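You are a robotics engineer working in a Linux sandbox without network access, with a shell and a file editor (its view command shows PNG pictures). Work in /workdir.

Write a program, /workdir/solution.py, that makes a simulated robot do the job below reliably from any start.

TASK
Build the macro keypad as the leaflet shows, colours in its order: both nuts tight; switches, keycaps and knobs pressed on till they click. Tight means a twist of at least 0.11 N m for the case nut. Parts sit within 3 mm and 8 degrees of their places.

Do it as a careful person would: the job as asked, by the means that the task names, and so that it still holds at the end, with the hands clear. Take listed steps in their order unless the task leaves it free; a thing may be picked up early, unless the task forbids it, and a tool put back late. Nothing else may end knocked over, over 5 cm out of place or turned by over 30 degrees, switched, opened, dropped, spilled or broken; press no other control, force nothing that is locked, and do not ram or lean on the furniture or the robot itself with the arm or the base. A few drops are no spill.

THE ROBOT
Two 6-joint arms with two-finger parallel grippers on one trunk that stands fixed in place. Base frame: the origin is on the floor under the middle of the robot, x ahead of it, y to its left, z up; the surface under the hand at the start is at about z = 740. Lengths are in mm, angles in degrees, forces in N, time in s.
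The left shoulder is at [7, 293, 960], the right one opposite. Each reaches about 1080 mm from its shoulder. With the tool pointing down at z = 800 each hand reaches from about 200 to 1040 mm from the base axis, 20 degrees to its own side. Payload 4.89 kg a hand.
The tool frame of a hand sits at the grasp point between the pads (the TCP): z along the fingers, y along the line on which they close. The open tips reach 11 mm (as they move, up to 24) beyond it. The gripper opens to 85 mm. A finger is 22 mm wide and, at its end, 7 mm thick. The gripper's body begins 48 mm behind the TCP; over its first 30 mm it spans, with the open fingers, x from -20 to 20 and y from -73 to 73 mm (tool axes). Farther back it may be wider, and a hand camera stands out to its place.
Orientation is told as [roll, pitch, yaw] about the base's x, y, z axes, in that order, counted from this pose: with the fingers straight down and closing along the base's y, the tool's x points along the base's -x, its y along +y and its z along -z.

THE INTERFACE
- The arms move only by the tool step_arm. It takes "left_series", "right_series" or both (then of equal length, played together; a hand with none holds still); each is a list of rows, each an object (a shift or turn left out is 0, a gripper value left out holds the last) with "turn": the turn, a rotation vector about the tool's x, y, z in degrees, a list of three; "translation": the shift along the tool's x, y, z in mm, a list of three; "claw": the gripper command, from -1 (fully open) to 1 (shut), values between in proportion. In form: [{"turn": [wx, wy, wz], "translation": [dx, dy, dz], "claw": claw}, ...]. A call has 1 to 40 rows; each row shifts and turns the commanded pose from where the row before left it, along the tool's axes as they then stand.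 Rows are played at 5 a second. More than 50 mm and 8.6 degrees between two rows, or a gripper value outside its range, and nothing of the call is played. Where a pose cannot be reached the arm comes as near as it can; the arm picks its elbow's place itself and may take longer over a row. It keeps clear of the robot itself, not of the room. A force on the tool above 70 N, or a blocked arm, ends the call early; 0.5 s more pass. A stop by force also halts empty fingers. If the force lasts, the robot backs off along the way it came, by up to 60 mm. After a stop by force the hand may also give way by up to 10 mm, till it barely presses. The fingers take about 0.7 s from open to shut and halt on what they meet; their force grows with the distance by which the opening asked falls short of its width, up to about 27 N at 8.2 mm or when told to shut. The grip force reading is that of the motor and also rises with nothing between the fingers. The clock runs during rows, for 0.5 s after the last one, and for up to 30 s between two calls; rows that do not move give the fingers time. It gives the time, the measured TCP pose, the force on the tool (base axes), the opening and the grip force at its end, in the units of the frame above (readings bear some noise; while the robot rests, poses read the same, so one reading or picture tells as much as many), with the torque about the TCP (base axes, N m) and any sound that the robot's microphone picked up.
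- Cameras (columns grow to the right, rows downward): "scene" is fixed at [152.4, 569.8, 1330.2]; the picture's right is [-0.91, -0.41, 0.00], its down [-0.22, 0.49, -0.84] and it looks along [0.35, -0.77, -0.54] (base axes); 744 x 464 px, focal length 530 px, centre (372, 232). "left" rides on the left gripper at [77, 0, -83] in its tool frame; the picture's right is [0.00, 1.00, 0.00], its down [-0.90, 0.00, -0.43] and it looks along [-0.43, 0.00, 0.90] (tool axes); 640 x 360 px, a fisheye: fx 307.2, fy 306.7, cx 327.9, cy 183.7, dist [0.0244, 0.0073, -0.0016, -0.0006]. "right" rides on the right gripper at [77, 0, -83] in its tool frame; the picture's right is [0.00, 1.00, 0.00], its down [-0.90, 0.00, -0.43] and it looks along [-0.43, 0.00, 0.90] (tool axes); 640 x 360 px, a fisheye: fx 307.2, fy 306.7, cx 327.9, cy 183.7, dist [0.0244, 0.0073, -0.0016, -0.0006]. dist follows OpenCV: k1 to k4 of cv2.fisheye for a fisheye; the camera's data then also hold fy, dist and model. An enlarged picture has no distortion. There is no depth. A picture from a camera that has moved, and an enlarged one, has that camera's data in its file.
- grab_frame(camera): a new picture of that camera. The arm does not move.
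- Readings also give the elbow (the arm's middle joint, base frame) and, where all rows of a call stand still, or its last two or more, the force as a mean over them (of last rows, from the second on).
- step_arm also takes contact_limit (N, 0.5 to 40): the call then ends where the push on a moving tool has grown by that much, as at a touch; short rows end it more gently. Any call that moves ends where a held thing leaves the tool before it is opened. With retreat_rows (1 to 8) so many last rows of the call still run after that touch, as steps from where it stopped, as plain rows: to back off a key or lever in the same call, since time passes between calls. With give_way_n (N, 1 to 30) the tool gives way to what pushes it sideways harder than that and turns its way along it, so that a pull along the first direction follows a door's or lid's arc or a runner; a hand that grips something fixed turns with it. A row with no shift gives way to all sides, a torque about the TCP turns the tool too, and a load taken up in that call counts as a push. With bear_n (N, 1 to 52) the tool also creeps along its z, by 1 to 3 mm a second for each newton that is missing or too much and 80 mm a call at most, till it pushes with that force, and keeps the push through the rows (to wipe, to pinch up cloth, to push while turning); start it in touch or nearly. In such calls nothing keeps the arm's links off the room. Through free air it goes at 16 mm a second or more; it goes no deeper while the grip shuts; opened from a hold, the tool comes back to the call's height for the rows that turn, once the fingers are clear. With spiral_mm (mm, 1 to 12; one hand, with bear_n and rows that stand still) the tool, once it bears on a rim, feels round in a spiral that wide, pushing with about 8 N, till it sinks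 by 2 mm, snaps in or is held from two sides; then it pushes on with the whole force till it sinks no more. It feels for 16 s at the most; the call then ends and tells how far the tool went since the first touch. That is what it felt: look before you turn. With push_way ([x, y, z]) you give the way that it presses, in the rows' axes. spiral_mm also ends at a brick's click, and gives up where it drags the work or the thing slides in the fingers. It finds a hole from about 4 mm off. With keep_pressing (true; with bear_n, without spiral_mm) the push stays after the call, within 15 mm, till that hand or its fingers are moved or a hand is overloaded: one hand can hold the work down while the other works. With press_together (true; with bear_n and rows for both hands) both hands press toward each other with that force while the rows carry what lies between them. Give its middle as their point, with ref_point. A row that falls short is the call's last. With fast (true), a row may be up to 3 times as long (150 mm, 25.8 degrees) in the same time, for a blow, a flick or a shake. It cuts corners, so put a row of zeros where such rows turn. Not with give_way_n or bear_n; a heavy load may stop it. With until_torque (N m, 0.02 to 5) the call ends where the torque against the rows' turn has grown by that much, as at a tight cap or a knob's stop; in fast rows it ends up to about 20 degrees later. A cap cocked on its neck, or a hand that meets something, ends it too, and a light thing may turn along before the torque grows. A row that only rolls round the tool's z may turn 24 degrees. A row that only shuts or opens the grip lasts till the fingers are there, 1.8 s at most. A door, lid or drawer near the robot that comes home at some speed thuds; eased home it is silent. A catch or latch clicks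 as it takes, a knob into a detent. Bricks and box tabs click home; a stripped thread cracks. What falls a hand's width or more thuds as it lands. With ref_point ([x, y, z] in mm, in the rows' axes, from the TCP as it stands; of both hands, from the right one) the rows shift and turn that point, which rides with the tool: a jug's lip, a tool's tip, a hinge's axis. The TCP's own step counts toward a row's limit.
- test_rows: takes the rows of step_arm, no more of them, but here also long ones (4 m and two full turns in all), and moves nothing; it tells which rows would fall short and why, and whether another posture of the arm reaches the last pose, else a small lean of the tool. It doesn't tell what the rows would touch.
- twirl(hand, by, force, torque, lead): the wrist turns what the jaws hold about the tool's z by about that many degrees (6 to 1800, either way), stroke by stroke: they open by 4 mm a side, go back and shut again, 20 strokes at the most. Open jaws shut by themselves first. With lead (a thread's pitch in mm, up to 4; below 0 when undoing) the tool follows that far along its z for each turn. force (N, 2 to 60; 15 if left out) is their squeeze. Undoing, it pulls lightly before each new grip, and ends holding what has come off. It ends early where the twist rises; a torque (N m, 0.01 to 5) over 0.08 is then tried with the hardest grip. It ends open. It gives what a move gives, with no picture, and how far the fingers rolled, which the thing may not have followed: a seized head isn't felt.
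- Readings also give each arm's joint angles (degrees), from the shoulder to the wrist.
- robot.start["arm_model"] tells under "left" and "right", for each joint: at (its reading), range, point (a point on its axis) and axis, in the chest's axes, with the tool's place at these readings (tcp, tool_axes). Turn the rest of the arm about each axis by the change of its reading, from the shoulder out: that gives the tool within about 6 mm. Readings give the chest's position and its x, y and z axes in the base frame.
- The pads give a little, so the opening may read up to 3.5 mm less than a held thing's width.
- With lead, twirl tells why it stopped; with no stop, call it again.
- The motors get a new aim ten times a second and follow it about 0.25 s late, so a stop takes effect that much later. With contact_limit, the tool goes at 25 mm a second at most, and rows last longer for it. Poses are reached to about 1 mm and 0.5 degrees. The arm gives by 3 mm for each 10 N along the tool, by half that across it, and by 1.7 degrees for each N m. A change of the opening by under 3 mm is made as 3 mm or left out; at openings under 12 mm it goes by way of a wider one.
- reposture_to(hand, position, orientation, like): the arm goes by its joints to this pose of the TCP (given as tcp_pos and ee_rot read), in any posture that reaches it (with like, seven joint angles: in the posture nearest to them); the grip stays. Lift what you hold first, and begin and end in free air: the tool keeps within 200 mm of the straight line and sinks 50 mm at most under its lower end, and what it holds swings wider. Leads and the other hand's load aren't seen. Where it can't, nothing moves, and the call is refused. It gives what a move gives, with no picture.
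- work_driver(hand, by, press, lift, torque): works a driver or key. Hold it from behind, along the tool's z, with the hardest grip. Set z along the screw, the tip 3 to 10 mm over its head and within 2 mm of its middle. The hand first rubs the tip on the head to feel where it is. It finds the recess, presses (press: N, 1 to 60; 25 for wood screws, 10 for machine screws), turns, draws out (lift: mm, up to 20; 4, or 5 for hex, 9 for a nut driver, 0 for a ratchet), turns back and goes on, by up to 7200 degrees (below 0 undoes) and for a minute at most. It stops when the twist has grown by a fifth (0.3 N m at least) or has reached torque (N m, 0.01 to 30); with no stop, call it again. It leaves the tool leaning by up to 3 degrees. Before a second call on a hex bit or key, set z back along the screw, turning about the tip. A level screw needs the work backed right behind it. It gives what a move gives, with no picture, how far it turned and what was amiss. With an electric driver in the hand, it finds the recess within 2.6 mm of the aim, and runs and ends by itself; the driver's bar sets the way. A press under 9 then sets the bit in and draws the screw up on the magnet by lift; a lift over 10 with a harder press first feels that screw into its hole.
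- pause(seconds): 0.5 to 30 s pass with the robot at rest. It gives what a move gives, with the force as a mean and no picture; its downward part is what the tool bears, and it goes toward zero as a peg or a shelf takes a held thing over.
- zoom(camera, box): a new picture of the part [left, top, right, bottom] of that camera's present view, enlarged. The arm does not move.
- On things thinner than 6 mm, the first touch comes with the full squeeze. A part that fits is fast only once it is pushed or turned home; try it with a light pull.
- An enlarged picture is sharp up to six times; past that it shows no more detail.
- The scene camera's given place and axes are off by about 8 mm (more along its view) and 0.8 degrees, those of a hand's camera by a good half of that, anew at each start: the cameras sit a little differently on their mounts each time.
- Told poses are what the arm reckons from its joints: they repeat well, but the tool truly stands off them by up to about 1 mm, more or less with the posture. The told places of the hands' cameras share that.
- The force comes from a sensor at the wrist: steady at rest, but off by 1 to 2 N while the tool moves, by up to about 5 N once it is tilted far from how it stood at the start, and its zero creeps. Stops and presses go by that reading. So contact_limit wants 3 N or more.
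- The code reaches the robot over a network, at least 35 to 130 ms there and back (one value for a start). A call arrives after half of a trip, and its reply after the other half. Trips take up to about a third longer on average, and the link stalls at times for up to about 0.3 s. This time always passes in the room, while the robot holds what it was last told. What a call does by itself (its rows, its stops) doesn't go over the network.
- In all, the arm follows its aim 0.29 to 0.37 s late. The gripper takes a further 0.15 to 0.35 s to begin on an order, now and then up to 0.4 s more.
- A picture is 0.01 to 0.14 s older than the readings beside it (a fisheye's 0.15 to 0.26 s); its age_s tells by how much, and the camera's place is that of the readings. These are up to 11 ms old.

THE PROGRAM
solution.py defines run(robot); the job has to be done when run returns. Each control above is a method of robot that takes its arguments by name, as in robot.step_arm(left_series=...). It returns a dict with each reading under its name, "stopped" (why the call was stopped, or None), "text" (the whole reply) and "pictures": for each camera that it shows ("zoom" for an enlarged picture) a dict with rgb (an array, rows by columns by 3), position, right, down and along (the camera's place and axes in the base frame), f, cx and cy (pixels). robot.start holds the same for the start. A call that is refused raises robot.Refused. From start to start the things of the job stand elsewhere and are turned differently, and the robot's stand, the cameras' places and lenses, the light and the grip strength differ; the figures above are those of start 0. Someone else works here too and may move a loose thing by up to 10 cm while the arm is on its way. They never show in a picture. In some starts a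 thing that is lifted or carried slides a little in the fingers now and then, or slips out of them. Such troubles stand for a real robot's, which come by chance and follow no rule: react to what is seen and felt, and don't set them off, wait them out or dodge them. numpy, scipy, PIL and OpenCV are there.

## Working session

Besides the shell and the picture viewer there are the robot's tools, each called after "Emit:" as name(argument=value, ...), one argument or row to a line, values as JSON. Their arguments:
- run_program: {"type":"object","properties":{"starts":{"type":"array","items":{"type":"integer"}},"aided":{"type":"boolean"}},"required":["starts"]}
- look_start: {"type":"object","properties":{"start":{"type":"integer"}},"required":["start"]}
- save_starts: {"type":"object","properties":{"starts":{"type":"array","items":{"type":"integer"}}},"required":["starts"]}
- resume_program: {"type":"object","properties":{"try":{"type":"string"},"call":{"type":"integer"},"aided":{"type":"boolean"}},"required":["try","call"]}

Start 0 reads:
time_s: 0.0
left_tcp_pos: [556.6, 67.3, 1090.3]
left_ee_rot: [-0.1, 0.0, 0.0]
left_force: [0.0, 0.0, 0.0]
left_wrist_torque: [0.0, 0.0, 0.0]
left_width: 85.2
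left_grasp_force: 0.1
left_joint angles: [22.7, 14.2, 0.0, 81.7, 95.9, 90.0, 22.7]
left_elbow: [153.0, 373.0, 1372.0]
right_tcp_pos: [477.3, -486.1, 1073.2]
right_ee_rot: [0.0, 0.0, 0.0]
right_force: [0.0, 0.0, 0.0]
right_wrist_torque: [0.0, 0.0, 0.0]
right_width: 85.2
right_grasp_force: 0.0
right_joint angles: [-27.5, -11.8, 0.0, 110.7, 98.9, 90.0, -27.5]
right_elbow: [-12.9, -374.1, 1376.1]
chest position: [0.1, -0.0, 960.0]
chest axes: [[1.0, 0.0004, 0.0], [-0.0004, 1.0, 0.0], [0.0, 0.0, 1.0]]
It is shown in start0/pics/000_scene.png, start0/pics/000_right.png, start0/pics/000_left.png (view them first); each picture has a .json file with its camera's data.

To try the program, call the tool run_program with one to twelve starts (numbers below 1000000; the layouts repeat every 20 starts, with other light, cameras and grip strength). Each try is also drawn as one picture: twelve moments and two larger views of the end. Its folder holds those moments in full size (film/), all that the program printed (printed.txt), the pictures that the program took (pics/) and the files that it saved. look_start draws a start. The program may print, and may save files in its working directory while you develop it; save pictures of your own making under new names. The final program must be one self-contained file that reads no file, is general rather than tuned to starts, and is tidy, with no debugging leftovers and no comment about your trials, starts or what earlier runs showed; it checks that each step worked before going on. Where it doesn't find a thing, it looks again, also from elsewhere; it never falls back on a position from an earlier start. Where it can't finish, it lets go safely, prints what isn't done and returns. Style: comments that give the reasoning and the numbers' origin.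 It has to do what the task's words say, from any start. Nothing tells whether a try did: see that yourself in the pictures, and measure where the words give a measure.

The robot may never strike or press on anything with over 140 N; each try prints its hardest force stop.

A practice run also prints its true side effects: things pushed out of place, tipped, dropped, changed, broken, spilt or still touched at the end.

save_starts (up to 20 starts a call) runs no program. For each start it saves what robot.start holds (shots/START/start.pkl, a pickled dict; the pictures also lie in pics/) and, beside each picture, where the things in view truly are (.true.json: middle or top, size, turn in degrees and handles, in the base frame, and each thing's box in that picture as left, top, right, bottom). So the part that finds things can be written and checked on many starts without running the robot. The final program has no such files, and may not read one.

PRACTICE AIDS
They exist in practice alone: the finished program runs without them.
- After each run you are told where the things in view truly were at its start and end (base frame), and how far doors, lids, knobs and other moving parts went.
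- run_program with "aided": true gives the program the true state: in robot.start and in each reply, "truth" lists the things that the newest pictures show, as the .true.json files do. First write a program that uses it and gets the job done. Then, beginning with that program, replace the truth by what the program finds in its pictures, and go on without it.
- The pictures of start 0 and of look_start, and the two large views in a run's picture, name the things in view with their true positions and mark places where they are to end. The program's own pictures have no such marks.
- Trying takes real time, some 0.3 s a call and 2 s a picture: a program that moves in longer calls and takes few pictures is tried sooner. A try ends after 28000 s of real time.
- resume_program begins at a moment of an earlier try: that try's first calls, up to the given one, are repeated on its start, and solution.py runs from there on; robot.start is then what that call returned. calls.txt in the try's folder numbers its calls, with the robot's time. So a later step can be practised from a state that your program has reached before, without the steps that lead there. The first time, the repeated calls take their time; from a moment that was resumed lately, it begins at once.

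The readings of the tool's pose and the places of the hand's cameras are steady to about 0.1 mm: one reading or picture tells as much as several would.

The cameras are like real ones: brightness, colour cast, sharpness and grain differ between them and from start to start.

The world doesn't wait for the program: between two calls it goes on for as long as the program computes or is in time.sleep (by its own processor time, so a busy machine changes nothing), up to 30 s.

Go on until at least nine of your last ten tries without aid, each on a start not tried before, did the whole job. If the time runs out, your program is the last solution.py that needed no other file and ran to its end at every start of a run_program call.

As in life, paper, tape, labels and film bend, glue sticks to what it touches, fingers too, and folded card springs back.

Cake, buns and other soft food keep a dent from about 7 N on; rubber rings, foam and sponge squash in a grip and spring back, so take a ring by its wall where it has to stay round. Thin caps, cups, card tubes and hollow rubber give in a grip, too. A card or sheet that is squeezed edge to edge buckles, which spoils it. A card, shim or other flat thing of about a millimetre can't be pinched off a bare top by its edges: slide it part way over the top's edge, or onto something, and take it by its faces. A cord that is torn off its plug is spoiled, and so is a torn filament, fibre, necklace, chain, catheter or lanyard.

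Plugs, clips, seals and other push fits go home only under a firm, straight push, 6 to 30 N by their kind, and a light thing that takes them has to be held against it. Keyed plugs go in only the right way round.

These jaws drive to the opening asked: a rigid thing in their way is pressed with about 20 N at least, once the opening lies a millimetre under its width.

```bash
cd /workdir && ls -laR . | head -50 && cat start0/pics/*.json && nproc && free -g && python3 -c "import cv2, scipy, numpy; print(cv2.__version__, scipy.__version__, numpy.__version__)"
```

```text
.:
total 16
drwxr-xr-x  4 agent agent 4096 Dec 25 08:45 .
drwxr-xr-x 22 root  root  4096 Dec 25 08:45 ..
drwxr-xr-x  2 agent agent 4096 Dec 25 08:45 pics
drwxr-xr-x  3 agent agent 4096 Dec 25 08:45 start0

./pics:
total 8
drwxr-xr-x 2 agent agent 4096 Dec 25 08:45 .
drwxr-xr-x 4 agent agent 4096 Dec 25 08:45 ..

./start0:
total 12
drwxr-xr-x 3 agent agent 4096 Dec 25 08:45 .
drwxr-xr-x 4 agent agent 4096 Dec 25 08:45 ..
drwxr-xr-x 2 agent agent 4096 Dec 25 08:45 pics

./start0/pics:
total 1224
drwxr-xr-x 2 agent agent   4096 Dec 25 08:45 .
drwxr-xr-x 3 agent agent   4096 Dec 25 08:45 ..
-rw-r--r-- 1 agent agent    268 Jan  1  1970 000_left.json
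-rw-r--r-- 1 agent agent 380038 Jan  1  1970 000_left.png
-rw-r--r-- 1 agent agent    270 Jan  1  1970 000_right.json
-rw-r--r-- 1 agent agent 320003 Jan  1  1970 000_right.png
-rw-r--r-- 1 agent agent    197 Jan  1  1970 000_scene.json
-rw-r--r-- 1 agent agent 526381 Jan  1  1970 000_scene.png
{"position": [480.0, 67.8, 1173.5], "right": [-0.001, 1.0, -0.0011], "down": [0.903, 0.0014, 0.4295], "along": [0.4295, -0.0005, -0.903], "f": 307.2, "cx": 327.9, "cy": 183.7, "fy": 306.7, "dist": [0.0244, 0.0073, -0.0016, -0.0006], "model": "fisheye", "age_s": 0.227}{"position": [400.7, -486.3, 1156.4], "right": [-0.0006, 1.0, -0.0001], "down": [0.9033, 0.0007, 0.429], "along": [0.429, 0.0001, -0.9033], "f": 307.2, "cx": 327.9, "cy": 183.7, "fy": 306.7, "dist": [0.0244, 0.0073, -0.0016, -0.0006], "model": "fisheye", "age_s": 0.218}{"position": [152.4, 569.8, 1330.2], "right": [-0.9102, -0.4143, 0.0], "down": [-0.2237, 0.4914, -0.8417], "along": [0.3487, -0.7661, -0.5399], "f": 529.8, "cx": 372.0, "cy": 232.0, "age_s": 0.083}2
               total        used        free      shared  buff/cache   available
Mem:               3           0           3           0           0           3
Swap:              0           0           0
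4.12.0 1.16.1 2.3.5
```

View /workdir/start0/pics/000_scene.png

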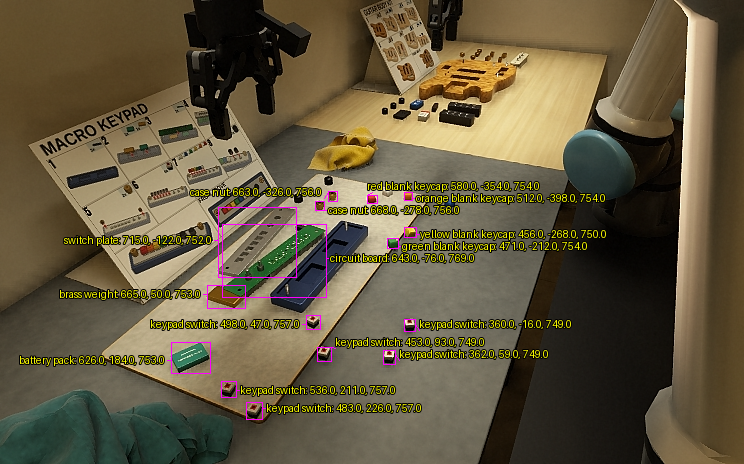

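View /workdir/start0/pics/000_right.png

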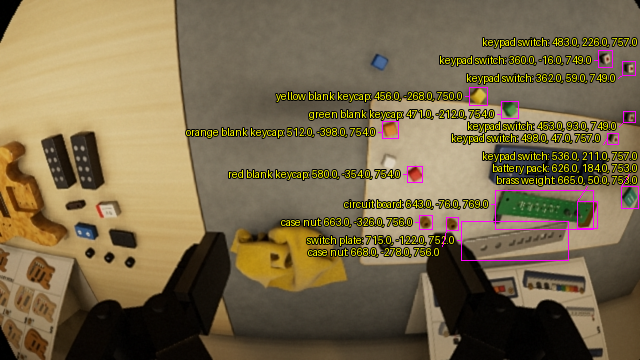

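View /workdir/start0/pics/000_left.png

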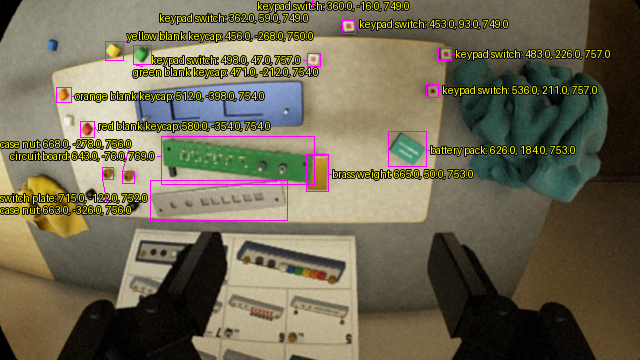

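Emit:
save_starts(
  starts=[0,1,2,3,4,5,6,7,8,9,10,11,12,13,14,15,16,17,18,19],
)

```text
shots/0: start.pkl, pics/000_scene.true.json, pics/000_right.true.json, pics/000_left.true.json
shots/1: start.pkl, pics/000_scene.true.json, pics/000_right.true.json, pics/000_left.true.json
shots/2: start.pkl, pics/000_scene.true.json, pics/000_right.true.json, pics/000_left.true.json
shots/3: start.pkl, pics/000_scene.true.json, pics/000_right.true.json, pics/000_left.true.json
shots/4: start.pkl, pics/000_scene.true.json, pics/000_right.true.json, pics/000_left.true.json
shots/5: start.pkl, pics/000_scene.true.json, pics/000_right.true.json, pics/000_left.true.json
shots/6: start.pkl, pics/000_scene.true.json, pics/000_right.true.json, pics/000_left.true.json
shots/7: start.pkl, pics/000_scene.true.json, pics/000_right.true.json, pics/000_left.true.json
shots/8: start.pkl, pics/000_scene.true.json, pics/000_right.true.json, pics/000_left.true.json
shots/9: start.pkl, pics/000_scene.true.json, pics/000_right.true.json, pics/000_left.true.json
shots/10: start.pkl, pics/000_scene.true.json, pics/000_right.true.json, pics/000_left.true.json
shots/11: start.pkl, pics/000_scene.true.json, pics/000_right.true.json, pics/000_left.true.json
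shots/12: start.pkl, pics/000_scene.true.json, pics/000_right.true.json, pics/000_left.true.json
shots/13: start.pkl, pics/000_scene.true.json, pics/000_right.true.json, pics/000_left.true.json
shots/14: start.pkl, pics/000_scene.true.json, pics/000_right.true.json, pics/000_left.true.json
shots/15: start.pkl, pics/000_scene.true.json, pics/000_right.true.json, pics/000_left.true.json
shots/16: start.pkl, pics/000_scene.true.json, pics/000_right.true.json, pics/000_left.true.json
shots/17: start.pkl, pics/000_scene.true.json, pics/000_right.true.json, pics/000_left.true.json
shots/18: start.pkl, pics/000_scene.true.json, pics/000_right.true.json, pics/000_left.true.json
shots/19: start.pkl, pics/000_scene.true.json, pics/000_right.true.json, pics/000_left.true.json
```

```bash
cd /workdir && ls -R shots | head -40; cat shots/0/pics/*scene*.true.json
```

```text
shots:
0
1
10
11
12
13
14
15
16
17
18
19
2
3
4
5
6
7
8
9

shots/0:
pics
start.pkl

shots/0/pics:
000_left.json
000_left.png
000_left.true.json
000_right.json
000_right.png
000_right.true.json
000_scene.json
000_scene.png
000_scene.true.json

shots/1:
pics
start.pkl
{"time_s": 0.0, "things": [{"name": "brass weight", "centre": [665.0, 50.0, 753.0], "size": [56.0, 30.0, 10.0], "yaw": -179.0, "tilt": 0, "foot_top_z": [748.0, 758.0], "box": [207, 285, 245, 308]}, {"name": "battery pack", "centre": [626.0, 184.0, 753.0], "size": [46.0, 32.0, 10.0], "yaw": 60.0, "tilt": 0, "foot_top_z": [748.0, 758.0], "box": [171, 342, 210, 373]}, {"name": "circuit board", "centre": [643.0, -76.0, 769.0], "size": [240.0, 44.0, 21.0], "yaw": 83.0, "tilt": 0, "foot_top_z": [758.0, 779.0], "box": [222, 224, 326, 297]}, {"name": "switch plate", "centre": [715.0, -122.0, 752.0], "size": [240.0, 44.0, 8.0], "yaw": -83.0, "tilt": 0, "foot_top_z":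 [748.0, 756.0], "box": [218, 207, 296, 277]}, {"name": "case nut", "centre": [668.0, -278.0, 756.0], "size": [18.0, 17.0, 16.0], "yaw": 48.0, "tilt": 0, "foot_top_z": [748.0, 764.0], "box": [315, 201, 324, 210]}, {"name": "case nut", "centre": [663.0, -326.0, 756.0], "size": [18.0, 17.0, 16.0], "yaw": 76.0, "tilt": 0, "foot_top_z": [748.0, 764.0], "box": [328, 191, 337, 201]}, {"name": "keypad switch", "centre": [360.0, -16.0, 749.0], "size": [16.0, 16.0, 18.0], "yaw": 30.0, "tilt": 0, "foot_top_z": [740.0, 758.0], "box": [404, 319, 415, 331]}, {"name": "keypad switch", "centre": [536.0, 211.0, 757.0], "size": [16.0, 16.0, 18.0], "yaw": -81.0, "tilt": 0, "foot_top_z": [748.0, 766.0], "box": [221, 381, 236, 397]}, {"name": "keypad switch", "centre": [362.0, 59.0, 749.0], "size": [16.0, 16.0, 18.0], "yaw": 17.0, "tilt": 0, "foot_top_z": [740.0, 758.0], "box": [383, 350, 395, 364]}, {"name": "keypad switch", "centre": [453.0, 93.0, 749.0], "size": [16.0, 16.0, 18.0], "yaw": -82.0, "tilt": 0, "foot_top_z": [740.0, 758.0], "box": [317, 347, 331, 361]}, {"name": "keypad switch", "centre": [483.0, 226.0, 757.0], "size": [16.0, 16.0, 18.0], "yaw": 97.0, "tilt": 0, "foot_top_z": [748.0, 766.0], "box": [246, 402, 262, 419]}, {"name": "keypad switch", "centre": [498.0, 47.0, 757.0], "size": [16.0, 16.0, 18.0], "yaw": -9.0, "tilt": 0, "foot_top_z": [748.0, 766.0], "box": [306, 315, 320, 329]}, {"name": "red blank keycap", "centre": [580.0, -354.0, 754.0], "size": [18.0, 18.0, 12.0], "yaw": 129.0, "tilt": 0, "foot_top_z": [748.0, 760.0], "box": [367, 195, 377, 203]}, {"name": "orange blank keycap", "centre": [512.0, -398.0, 754.0], "size": [18.0, 18.0, 12.0], "yaw": -159.0, "tilt": 0, "foot_top_z": [748.0, 760.0], "box": [404, 192, 412, 200]}, {"name": "yellow blank keycap", "centre":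 [456.0, -268.0, 750.0], "size": [18.0, 18.0, 12.0], "yaw": -127.0, "tilt": 20, "foot_top_z": [740.0, 760.0], "box": [404, 227, 416, 237]}, {"name": "green blank keycap", "centre": [471.0, -212.0, 754.0], "size": [18.0, 18.0, 12.0], "yaw": -137.0, "tilt": 0, "foot_top_z": [748.0, 760.0], "box": [387, 238, 398, 248]}]}
```

```bash
cd /workdir && python3 -c "
import pickle, json
s=pickle.load(open('shots/0/start.pkl','rb'))
for k,v in s.items():
    if k=='pictures':
        for c,p in v.items():
            print(c,{kk:(vv if kk!='rgb' else vv.shape) for kk,vv in p.items()})
    else: print(k,':',v)
for c in ['left','right']:
    for t in json.load(open(f'shots/0/pics/000_{c}.true.json'))['things']: print(c,t)
"
python3 -c "
from PIL import Image
for j in range(5):
    W=Image.new('RGB',(744*2,464*2))
    for i in range(4):
        W.paste(Image.open(f'/workdir/shots/{j*4+i}/pics/000_scene.png'),(744*(i%2),464*(i//2)))
    W.save(f'/tmp/scenes{j}.png')
"
```

```text
stopped : None
text : time_s: 0.0
left_tcp_pos: [556.6, 67.3, 1090.3]
left_ee_rot: [-0.1, 0.0, 0.0]
left_force: [0.0, 0.0, 0.0]
left_wrist_torque: [0.0, 0.0, 0.0]
left_width: 85.2
left_grasp_force: 0.1
left_joint angles: [22.7, 14.2, 0.0, 81.7, 95.9, 90.0, 22.7]
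left_elbow: [153.0, 373.0, 1372.0]
right_tcp_pos: [477.3, -486.1, 1073.2]
right_ee_rot: [0.0, 0.0, 0.0]
right_force: [0.0, 0.0, 0.0]
right_wrist_torque: [0.0, 0.0, 0.0]
right_width: 85.2
right_grasp_force: 0.0
right_joint angles: [-27.5, -11.8, 0.0, 110.7, 98.9, 90.0, -27.5]
right_elbow: [-12.9, -374.1, 1376.1]
chest position: [0.1, -0.0, 960.0]
chest axes: [[1.0, 0.0004, 0.0], [-0.0004, 1.0, 0.0], [0.0, 0.0, 1.0]]
time_s : 0.0
left_tcp_pos : [556.6, 67.3, 1090.3]
left_ee_rot : [-0.1, 0.0, 0.0]
left_force : [0.0, 0.0, 0.0]
left_wrist_torque : [0.0, 0.0, 0.0]
left_width : 85.2
left_grasp_force : 0.1
left_joint angles : [22.7, 14.2, 0.0, 81.7, 95.9, 90.0, 22.7]
left_elbow : [153.0, 373.0, 1372.0]
right_tcp_pos : [477.3, -486.1, 1073.2]
right_ee_rot : [0.0, 0.0, 0.0]
right_force : [0.0, 0.0, 0.0]
right_wrist_torque : [0.0, 0.0, 0.0]
right_width : 85.2
right_grasp_force : 0.0
right_joint angles : [-27.5, -11.8, 0.0, 110.7, 98.9, 90.0, -27.5]
right_elbow : [-12.9, -374.1, 1376.1]
chest position : [0.1, -0.0, 960.0]
chest axes : [[1.0, 0.0004, 0.0], [-0.0004, 1.0, 0.0], [0.0, 0.0, 1.0]]
scene {'position': array([ 152.4,  569.8, 1330.2]), 'right': array([-0.9102, -0.4143,  0.    ]), 'down': array([-0.2237,  0.4914, -0.8417]), 'along': array([ 0.3487, -0.7661, -0.5399]), 'f': 529.8, 'cx': 372.0, 'cy': 232.0, 'age_s': 0.083, 'rgb': (464, 744, 3)}
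right {'position': array([ 400.7, -486.3, 1156.4]), 'right': array([-6.e-04,  1.e+00, -1.e-04]), 'down': array([9.033e-01, 7.000e-04, 4.290e-01]), 'along': array([ 4.290e-01,  1.000e-04, -9.033e-01]), 'f': 307.2, 'cx': 327.9, 'cy': 183.7, 'fy': 306.7, 'dist': array([ 0.0244,  0.0073, -0.0016, -0.0006]), 'model': 'fisheye', 'age_s': 0.218, 'rgb': (360, 640, 3)}
left {'position': array([ 480. ,   67.8, 1173.5]), 'right': array([-0.001 ,  1.    , -0.0011]), 'down': array([0.903 , 0.0014, 0.4295]), 'along': array([ 4.295e-01, -5.000e-04, -9.030e-01]), 'f': 307.2, 'cx': 327.9, 'cy': 183.7, 'fy': 306.7, 'dist': array([ 0.0244,  0.0073, -0.0016, -0.0006]), 'model': 'fisheye', 'age_s': 0.227, 'rgb': (360, 640, 3)}
arm_model : {'left': {'at': [22.68, 14.18, 0.0, 81.65, 95.88, 89.97, 22.7], 'range': [[-170.0, 170.0], [-95.0, 112.0], [0.0, 0.0], [2.0, 164.0], [-66.0, 273.0], [-170.0, 170.0], [-175.0, 175.0]], 'point': [[60.0, 420.0, 0.0], [6.8, 292.7, 0.0], [6.8, 292.7, 0.0], [153.3, 373.4, 412.1], [513.2, 223.0, 372.2], [464.2, 105.9, 372.2], [556.5, 67.2, 272.3]], 'axis': [[0.0, 0.0, -1.0], [0.3856, 0.9227, 0.0], [0.0, 0.0, 0.0], [0.3856, 0.9227, 0.0], [-0.3856, -0.9227, 0.0], [0.9227, -0.3856, 0.0009], [-0.0006, 0.0009, 1.0]], 'slides': [False, False, False, False, False, False, False], 'tcp': [556.6, 67.1, 130.3], 'tool_axes': [[-1.0, -0.0004, -0.0006], [-0.0004, 1.0, -0.0009], [0.0006, -0.0009, -1.0]]}, 'right': {'at': [-27.51, -11.76, 0.0, 110.67, 98.9, 90.0, -27.53], 'range': [[-170.0, 170.0], [-95.0, 112.0], [0.0, 0.0], [2.0, 164.0], [-66.0, 273.0], [-170.0, 170.0], [-175.0, 175.0]], 'point': [[60.0, -420.0, 0.0], [123.8, -297.6, 0.0], [123.8, -297.6, 0.0], [-13.6, -373.8, 416.1], [329.9, -552.7, 355.3], [388.6, -440.1, 355.3], [477.2, -486.2, 255.3]], 'axis': [[0.0, 0.0, 1.0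], [0.462, 0.8869, 0.0], [0.0, 0.0, 0.0], [0.462, 0.8869, 0.0], [-0.462, -0.8869, 0.0], [-0.8869, 0.462, 0.0004], [-0.0004, 0.0002, -1.0]], 'slides': [False, False, False, False, False, False, False], 'tcp': [477.2, -486.2, 113.2], 'tool_axes': [[-1.0, -0.0002, 0.0004], [-0.0002, 1.0, 0.0002], [-0.0004, 0.0002, -1.0]]}}
left {'name': 'brass weight', 'centre': [665.0, 50.0, 753.0], 'size': [56.0, 30.0, 10.0], 'yaw': -179.0, 'tilt': 0, 'foot_top_z': [748.0, 758.0], 'box': [306, 154, 328, 191]}
left {'name': 'battery pack', 'centre': [626.0, 184.0, 753.0], 'size': [46.0, 32.0, 10.0], 'yaw': 60.0, 'tilt': 0, 'foot_top_z': [748.0, 758.0], 'box': [388, 131, 426, 166]}
left {'name': 'circuit board', 'centre': [643.0, -76.0, 769.0], 'size': [240.0, 44.0, 21.0], 'yaw': 83.0, 'tilt': 0, 'foot_top_z': [758.0, 779.0], 'box': [161, 136, 314, 184]}
left {'name': 'switch plate', 'centre': [715.0, -122.0, 752.0], 'size': [240.0, 44.0, 8.0], 'yaw': -83.0, 'tilt': 0, 'foot_top_z': [748.0, 756.0], 'box': [150, 180, 287, 220]}
left {'name': 'case nut', 'centre': [668.0, -278.0, 756.0], 'size': [18.0, 17.0, 16.0], 'yaw': 48.0, 'tilt': 0, 'foot_top_z': [748.0, 764.0], 'box': [122, 171, 134, 183]}
left {'name': 'case nut', 'centre': [663.0, -326.0, 756.0], 'size': [18.0, 17.0, 16.0], 'yaw': 76.0, 'tilt': 0, 'foot_top_z': [748.0, 764.0], 'box': [102, 167, 113, 179]}
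left {'name': 'keypad switch', 'centre': [360.0, -16.0, 749.0], 'size': [16.0, 16.0, 18.0], 'yaw': 30.0, 'tilt': 0, 'foot_top_z': [740.0, 758.0], 'box': [257, -46, 274, -30]}
left {'name': 'keypad switch', 'centre': [536.0, 211.0, 757.0], 'size': [16.0, 16.0, 18.0], 'yaw': -81.0, 'tilt': 0, 'foot_top_z': [748.0, 766.0], 'box': [426, 84, 438, 97]}
left {'name': 'keypad switch', 'centre': [362.0, 59.0, 749.0], 'size': [16.0, 16.0, 18.0], 'yaw': 17.0, 'tilt': 0, 'foot_top_z': [740.0, 758.0], 'box': [315, -46, 330, -32]}
left {'name': 'keypad switch', 'centre': [453.0, 93.0, 749.0], 'size': [16.0, 16.0, 18.0], 'yaw': -82.0, 'tilt': 0, 'foot_top_z': [740.0, 758.0], 'box': [342, 20, 355, 33]}
left {'name': 'keypad switch', 'centre': [483.0, 226.0, 757.0], 'size': [16.0, 16.0, 18.0], 'yaw': 97.0, 'tilt': 0, 'foot_top_z': [748.0, 766.0], 'box': [438, 47, 451, 60]}
left {'name': 'keypad switch', 'centre': [498.0, 47.0, 757.0], 'size': [16.0, 16.0, 18.0], 'yaw': -9.0, 'tilt': 0, 'foot_top_z': [748.0, 766.0], 'box': [307, 53, 320, 66]}
left {'name': 'red blank keycap', 'centre': [580.0, -354.0, 754.0], 'size': [18.0, 18.0, 12.0], 'yaw': 129.0, 'tilt': 0, 'foot_top_z': [748.0, 760.0], 'box': [80, 121, 94, 137]}
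left {'name': 'orange blank keycap', 'centre': [512.0, -398.0, 754.0], 'size': [18.0, 18.0, 12.0], 'yaw': -159.0, 'tilt': 0, 'foot_top_z': [748.0, 760.0], 'box': [56, 87, 71, 102]}
left {'name': 'yellow blank keycap', 'centre': [456.0, -268.0, 750.0], 'size': [18.0, 18.0, 12.0], 'yaw': -127.0, 'tilt': 20, 'foot_top_z': [740.0, 760.0], 'box': [105, 41, 123, 60]}
left {'name': 'green blank keycap', 'centre': [471.0, -212.0, 754.0], 'size': [18.0, 18.0, 12.0], 'yaw': -137.0, 'tilt': 0, 'foot_top_z': [748.0, 760.0], 'box': [133, 45, 151, 64]}
right {'name': 'brass weight', 'centre': [665.0, 50.0, 753.0], 'size': [56.0, 30.0, 10.0], 'yaw': -179.0, 'tilt': 0, 'foot_top_z': [748.0, 758.0], 'box': [577, 201, 597, 228]}
right {'name': 'battery pack', 'centre': [626.0, 184.0, 753.0], 'size': [46.0, 32.0, 10.0], 'yaw': 60.0, 'tilt': 0, 'foot_top_z': [748.0, 758.0], 'box': [621, 186, 638, 208]}
right {'name': 'circuit board', 'centre': [643.0, -76.0, 769.0], 'size': [240.0, 44.0, 21.0], 'yaw': 83.0, 'tilt': 0, 'foot_top_z': [758.0, 779.0], 'box': [495, 190, 593, 229]}
right {'name': 'switch plate', 'centre': [715.0, -122.0, 752.0], 'size': [240.0, 44.0, 8.0], 'yaw': -83.0, 'tilt': 0, 'foot_top_z': [748.0, 756.0], 'box': [461, 221, 568, 260]}
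right {'name': 'case nut', 'centre': [668.0, -278.0, 756.0], 'size': [18.0, 17.0, 16.0], 'yaw': 48.0, 'tilt': 0, 'foot_top_z': [748.0, 764.0], 'box': [446, 217, 458, 230]}
right {'name': 'case nut', 'centre': [663.0, -326.0, 756.0], 'size': [18.0, 17.0, 16.0], 'yaw': 76.0, 'tilt': 0, 'foot_top_z': [748.0, 764.0], 'box': [419, 215, 432, 229]}
right {'name': 'keypad switch', 'centre': [360.0, -16.0, 749.0], 'size': [16.0, 16.0, 18.0], 'yaw': 30.0, 'tilt': 0, 'foot_top_z': [740.0, 758.0], 'box': [598, 50, 612, 67]}
right {'name': 'keypad switch', 'centre': [536.0, 211.0, 757.0], 'size': [16.0, 16.0, 18.0], 'yaw': -81.0, 'tilt': 0, 'foot_top_z': [748.0, 766.0], 'box': [645, 157, 654, 165]}
right {'name': 'keypad switch', 'centre': [362.0, 59.0, 749.0], 'size': [16.0, 16.0, 18.0], 'yaw': 17.0, 'tilt': 0, 'foot_top_z': [740.0, 758.0], 'box': [622, 61, 635, 75]}
right {'name': 'keypad switch', 'centre': [453.0, 93.0, 749.0], 'size': [16.0, 16.0, 18.0], 'yaw': -82.0, 'tilt': 0, 'foot_top_z': [740.0, 758.0], 'box': [623, 111, 635, 122]}
right {'name': 'keypad switch', 'centre': [483.0, 226.0, 757.0], 'size': [16.0, 16.0, 18.0], 'yaw': 97.0, 'tilt': 0, 'foot_top_z': [748.0, 766.0], 'box': [655, 134, 664, 143]}
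right {'name': 'keypad switch', 'centre': [498.0, 47.0, 757.0], 'size': [16.0, 16.0, 18.0], 'yaw': -9.0, 'tilt': 0, 'foot_top_z': [748.0, 766.0], 'box': [607, 133, 618, 144]}
right {'name': 'red blank keycap', 'centre': [580.0, -354.0, 754.0], 'size': [18.0, 18.0, 12.0], 'yaw': 129.0, 'tilt': 0, 'foot_top_z': [748.0, 760.0], 'box': [407, 166, 422, 182]}
right {'name': 'orange blank keycap', 'centre': [512.0, -398.0, 754.0], 'size': [18.0, 18.0, 12.0], 'yaw': -159.0, 'tilt': 0, 'foot_top_z': [748.0, 760.0], 'box': [382, 121, 398, 138]}
right {'name': 'yellow blank keycap', 'centre': [456.0, -268.0, 750.0], 'size': [18.0, 18.0, 12.0], 'yaw': -127.0, 'tilt': 20, 'foot_top_z': [740.0, 760.0], 'box': [469, 87, 487, 105]}
right {'name': 'green blank keycap', 'centre': [471.0, -212.0, 754.0], 'size': [18.0, 18.0, 12.0], 'yaw': -137.0, 'tilt': 0, 'foot_top_z': [748.0, 760.0], 'box': [501, 101, 518, 118]}
```

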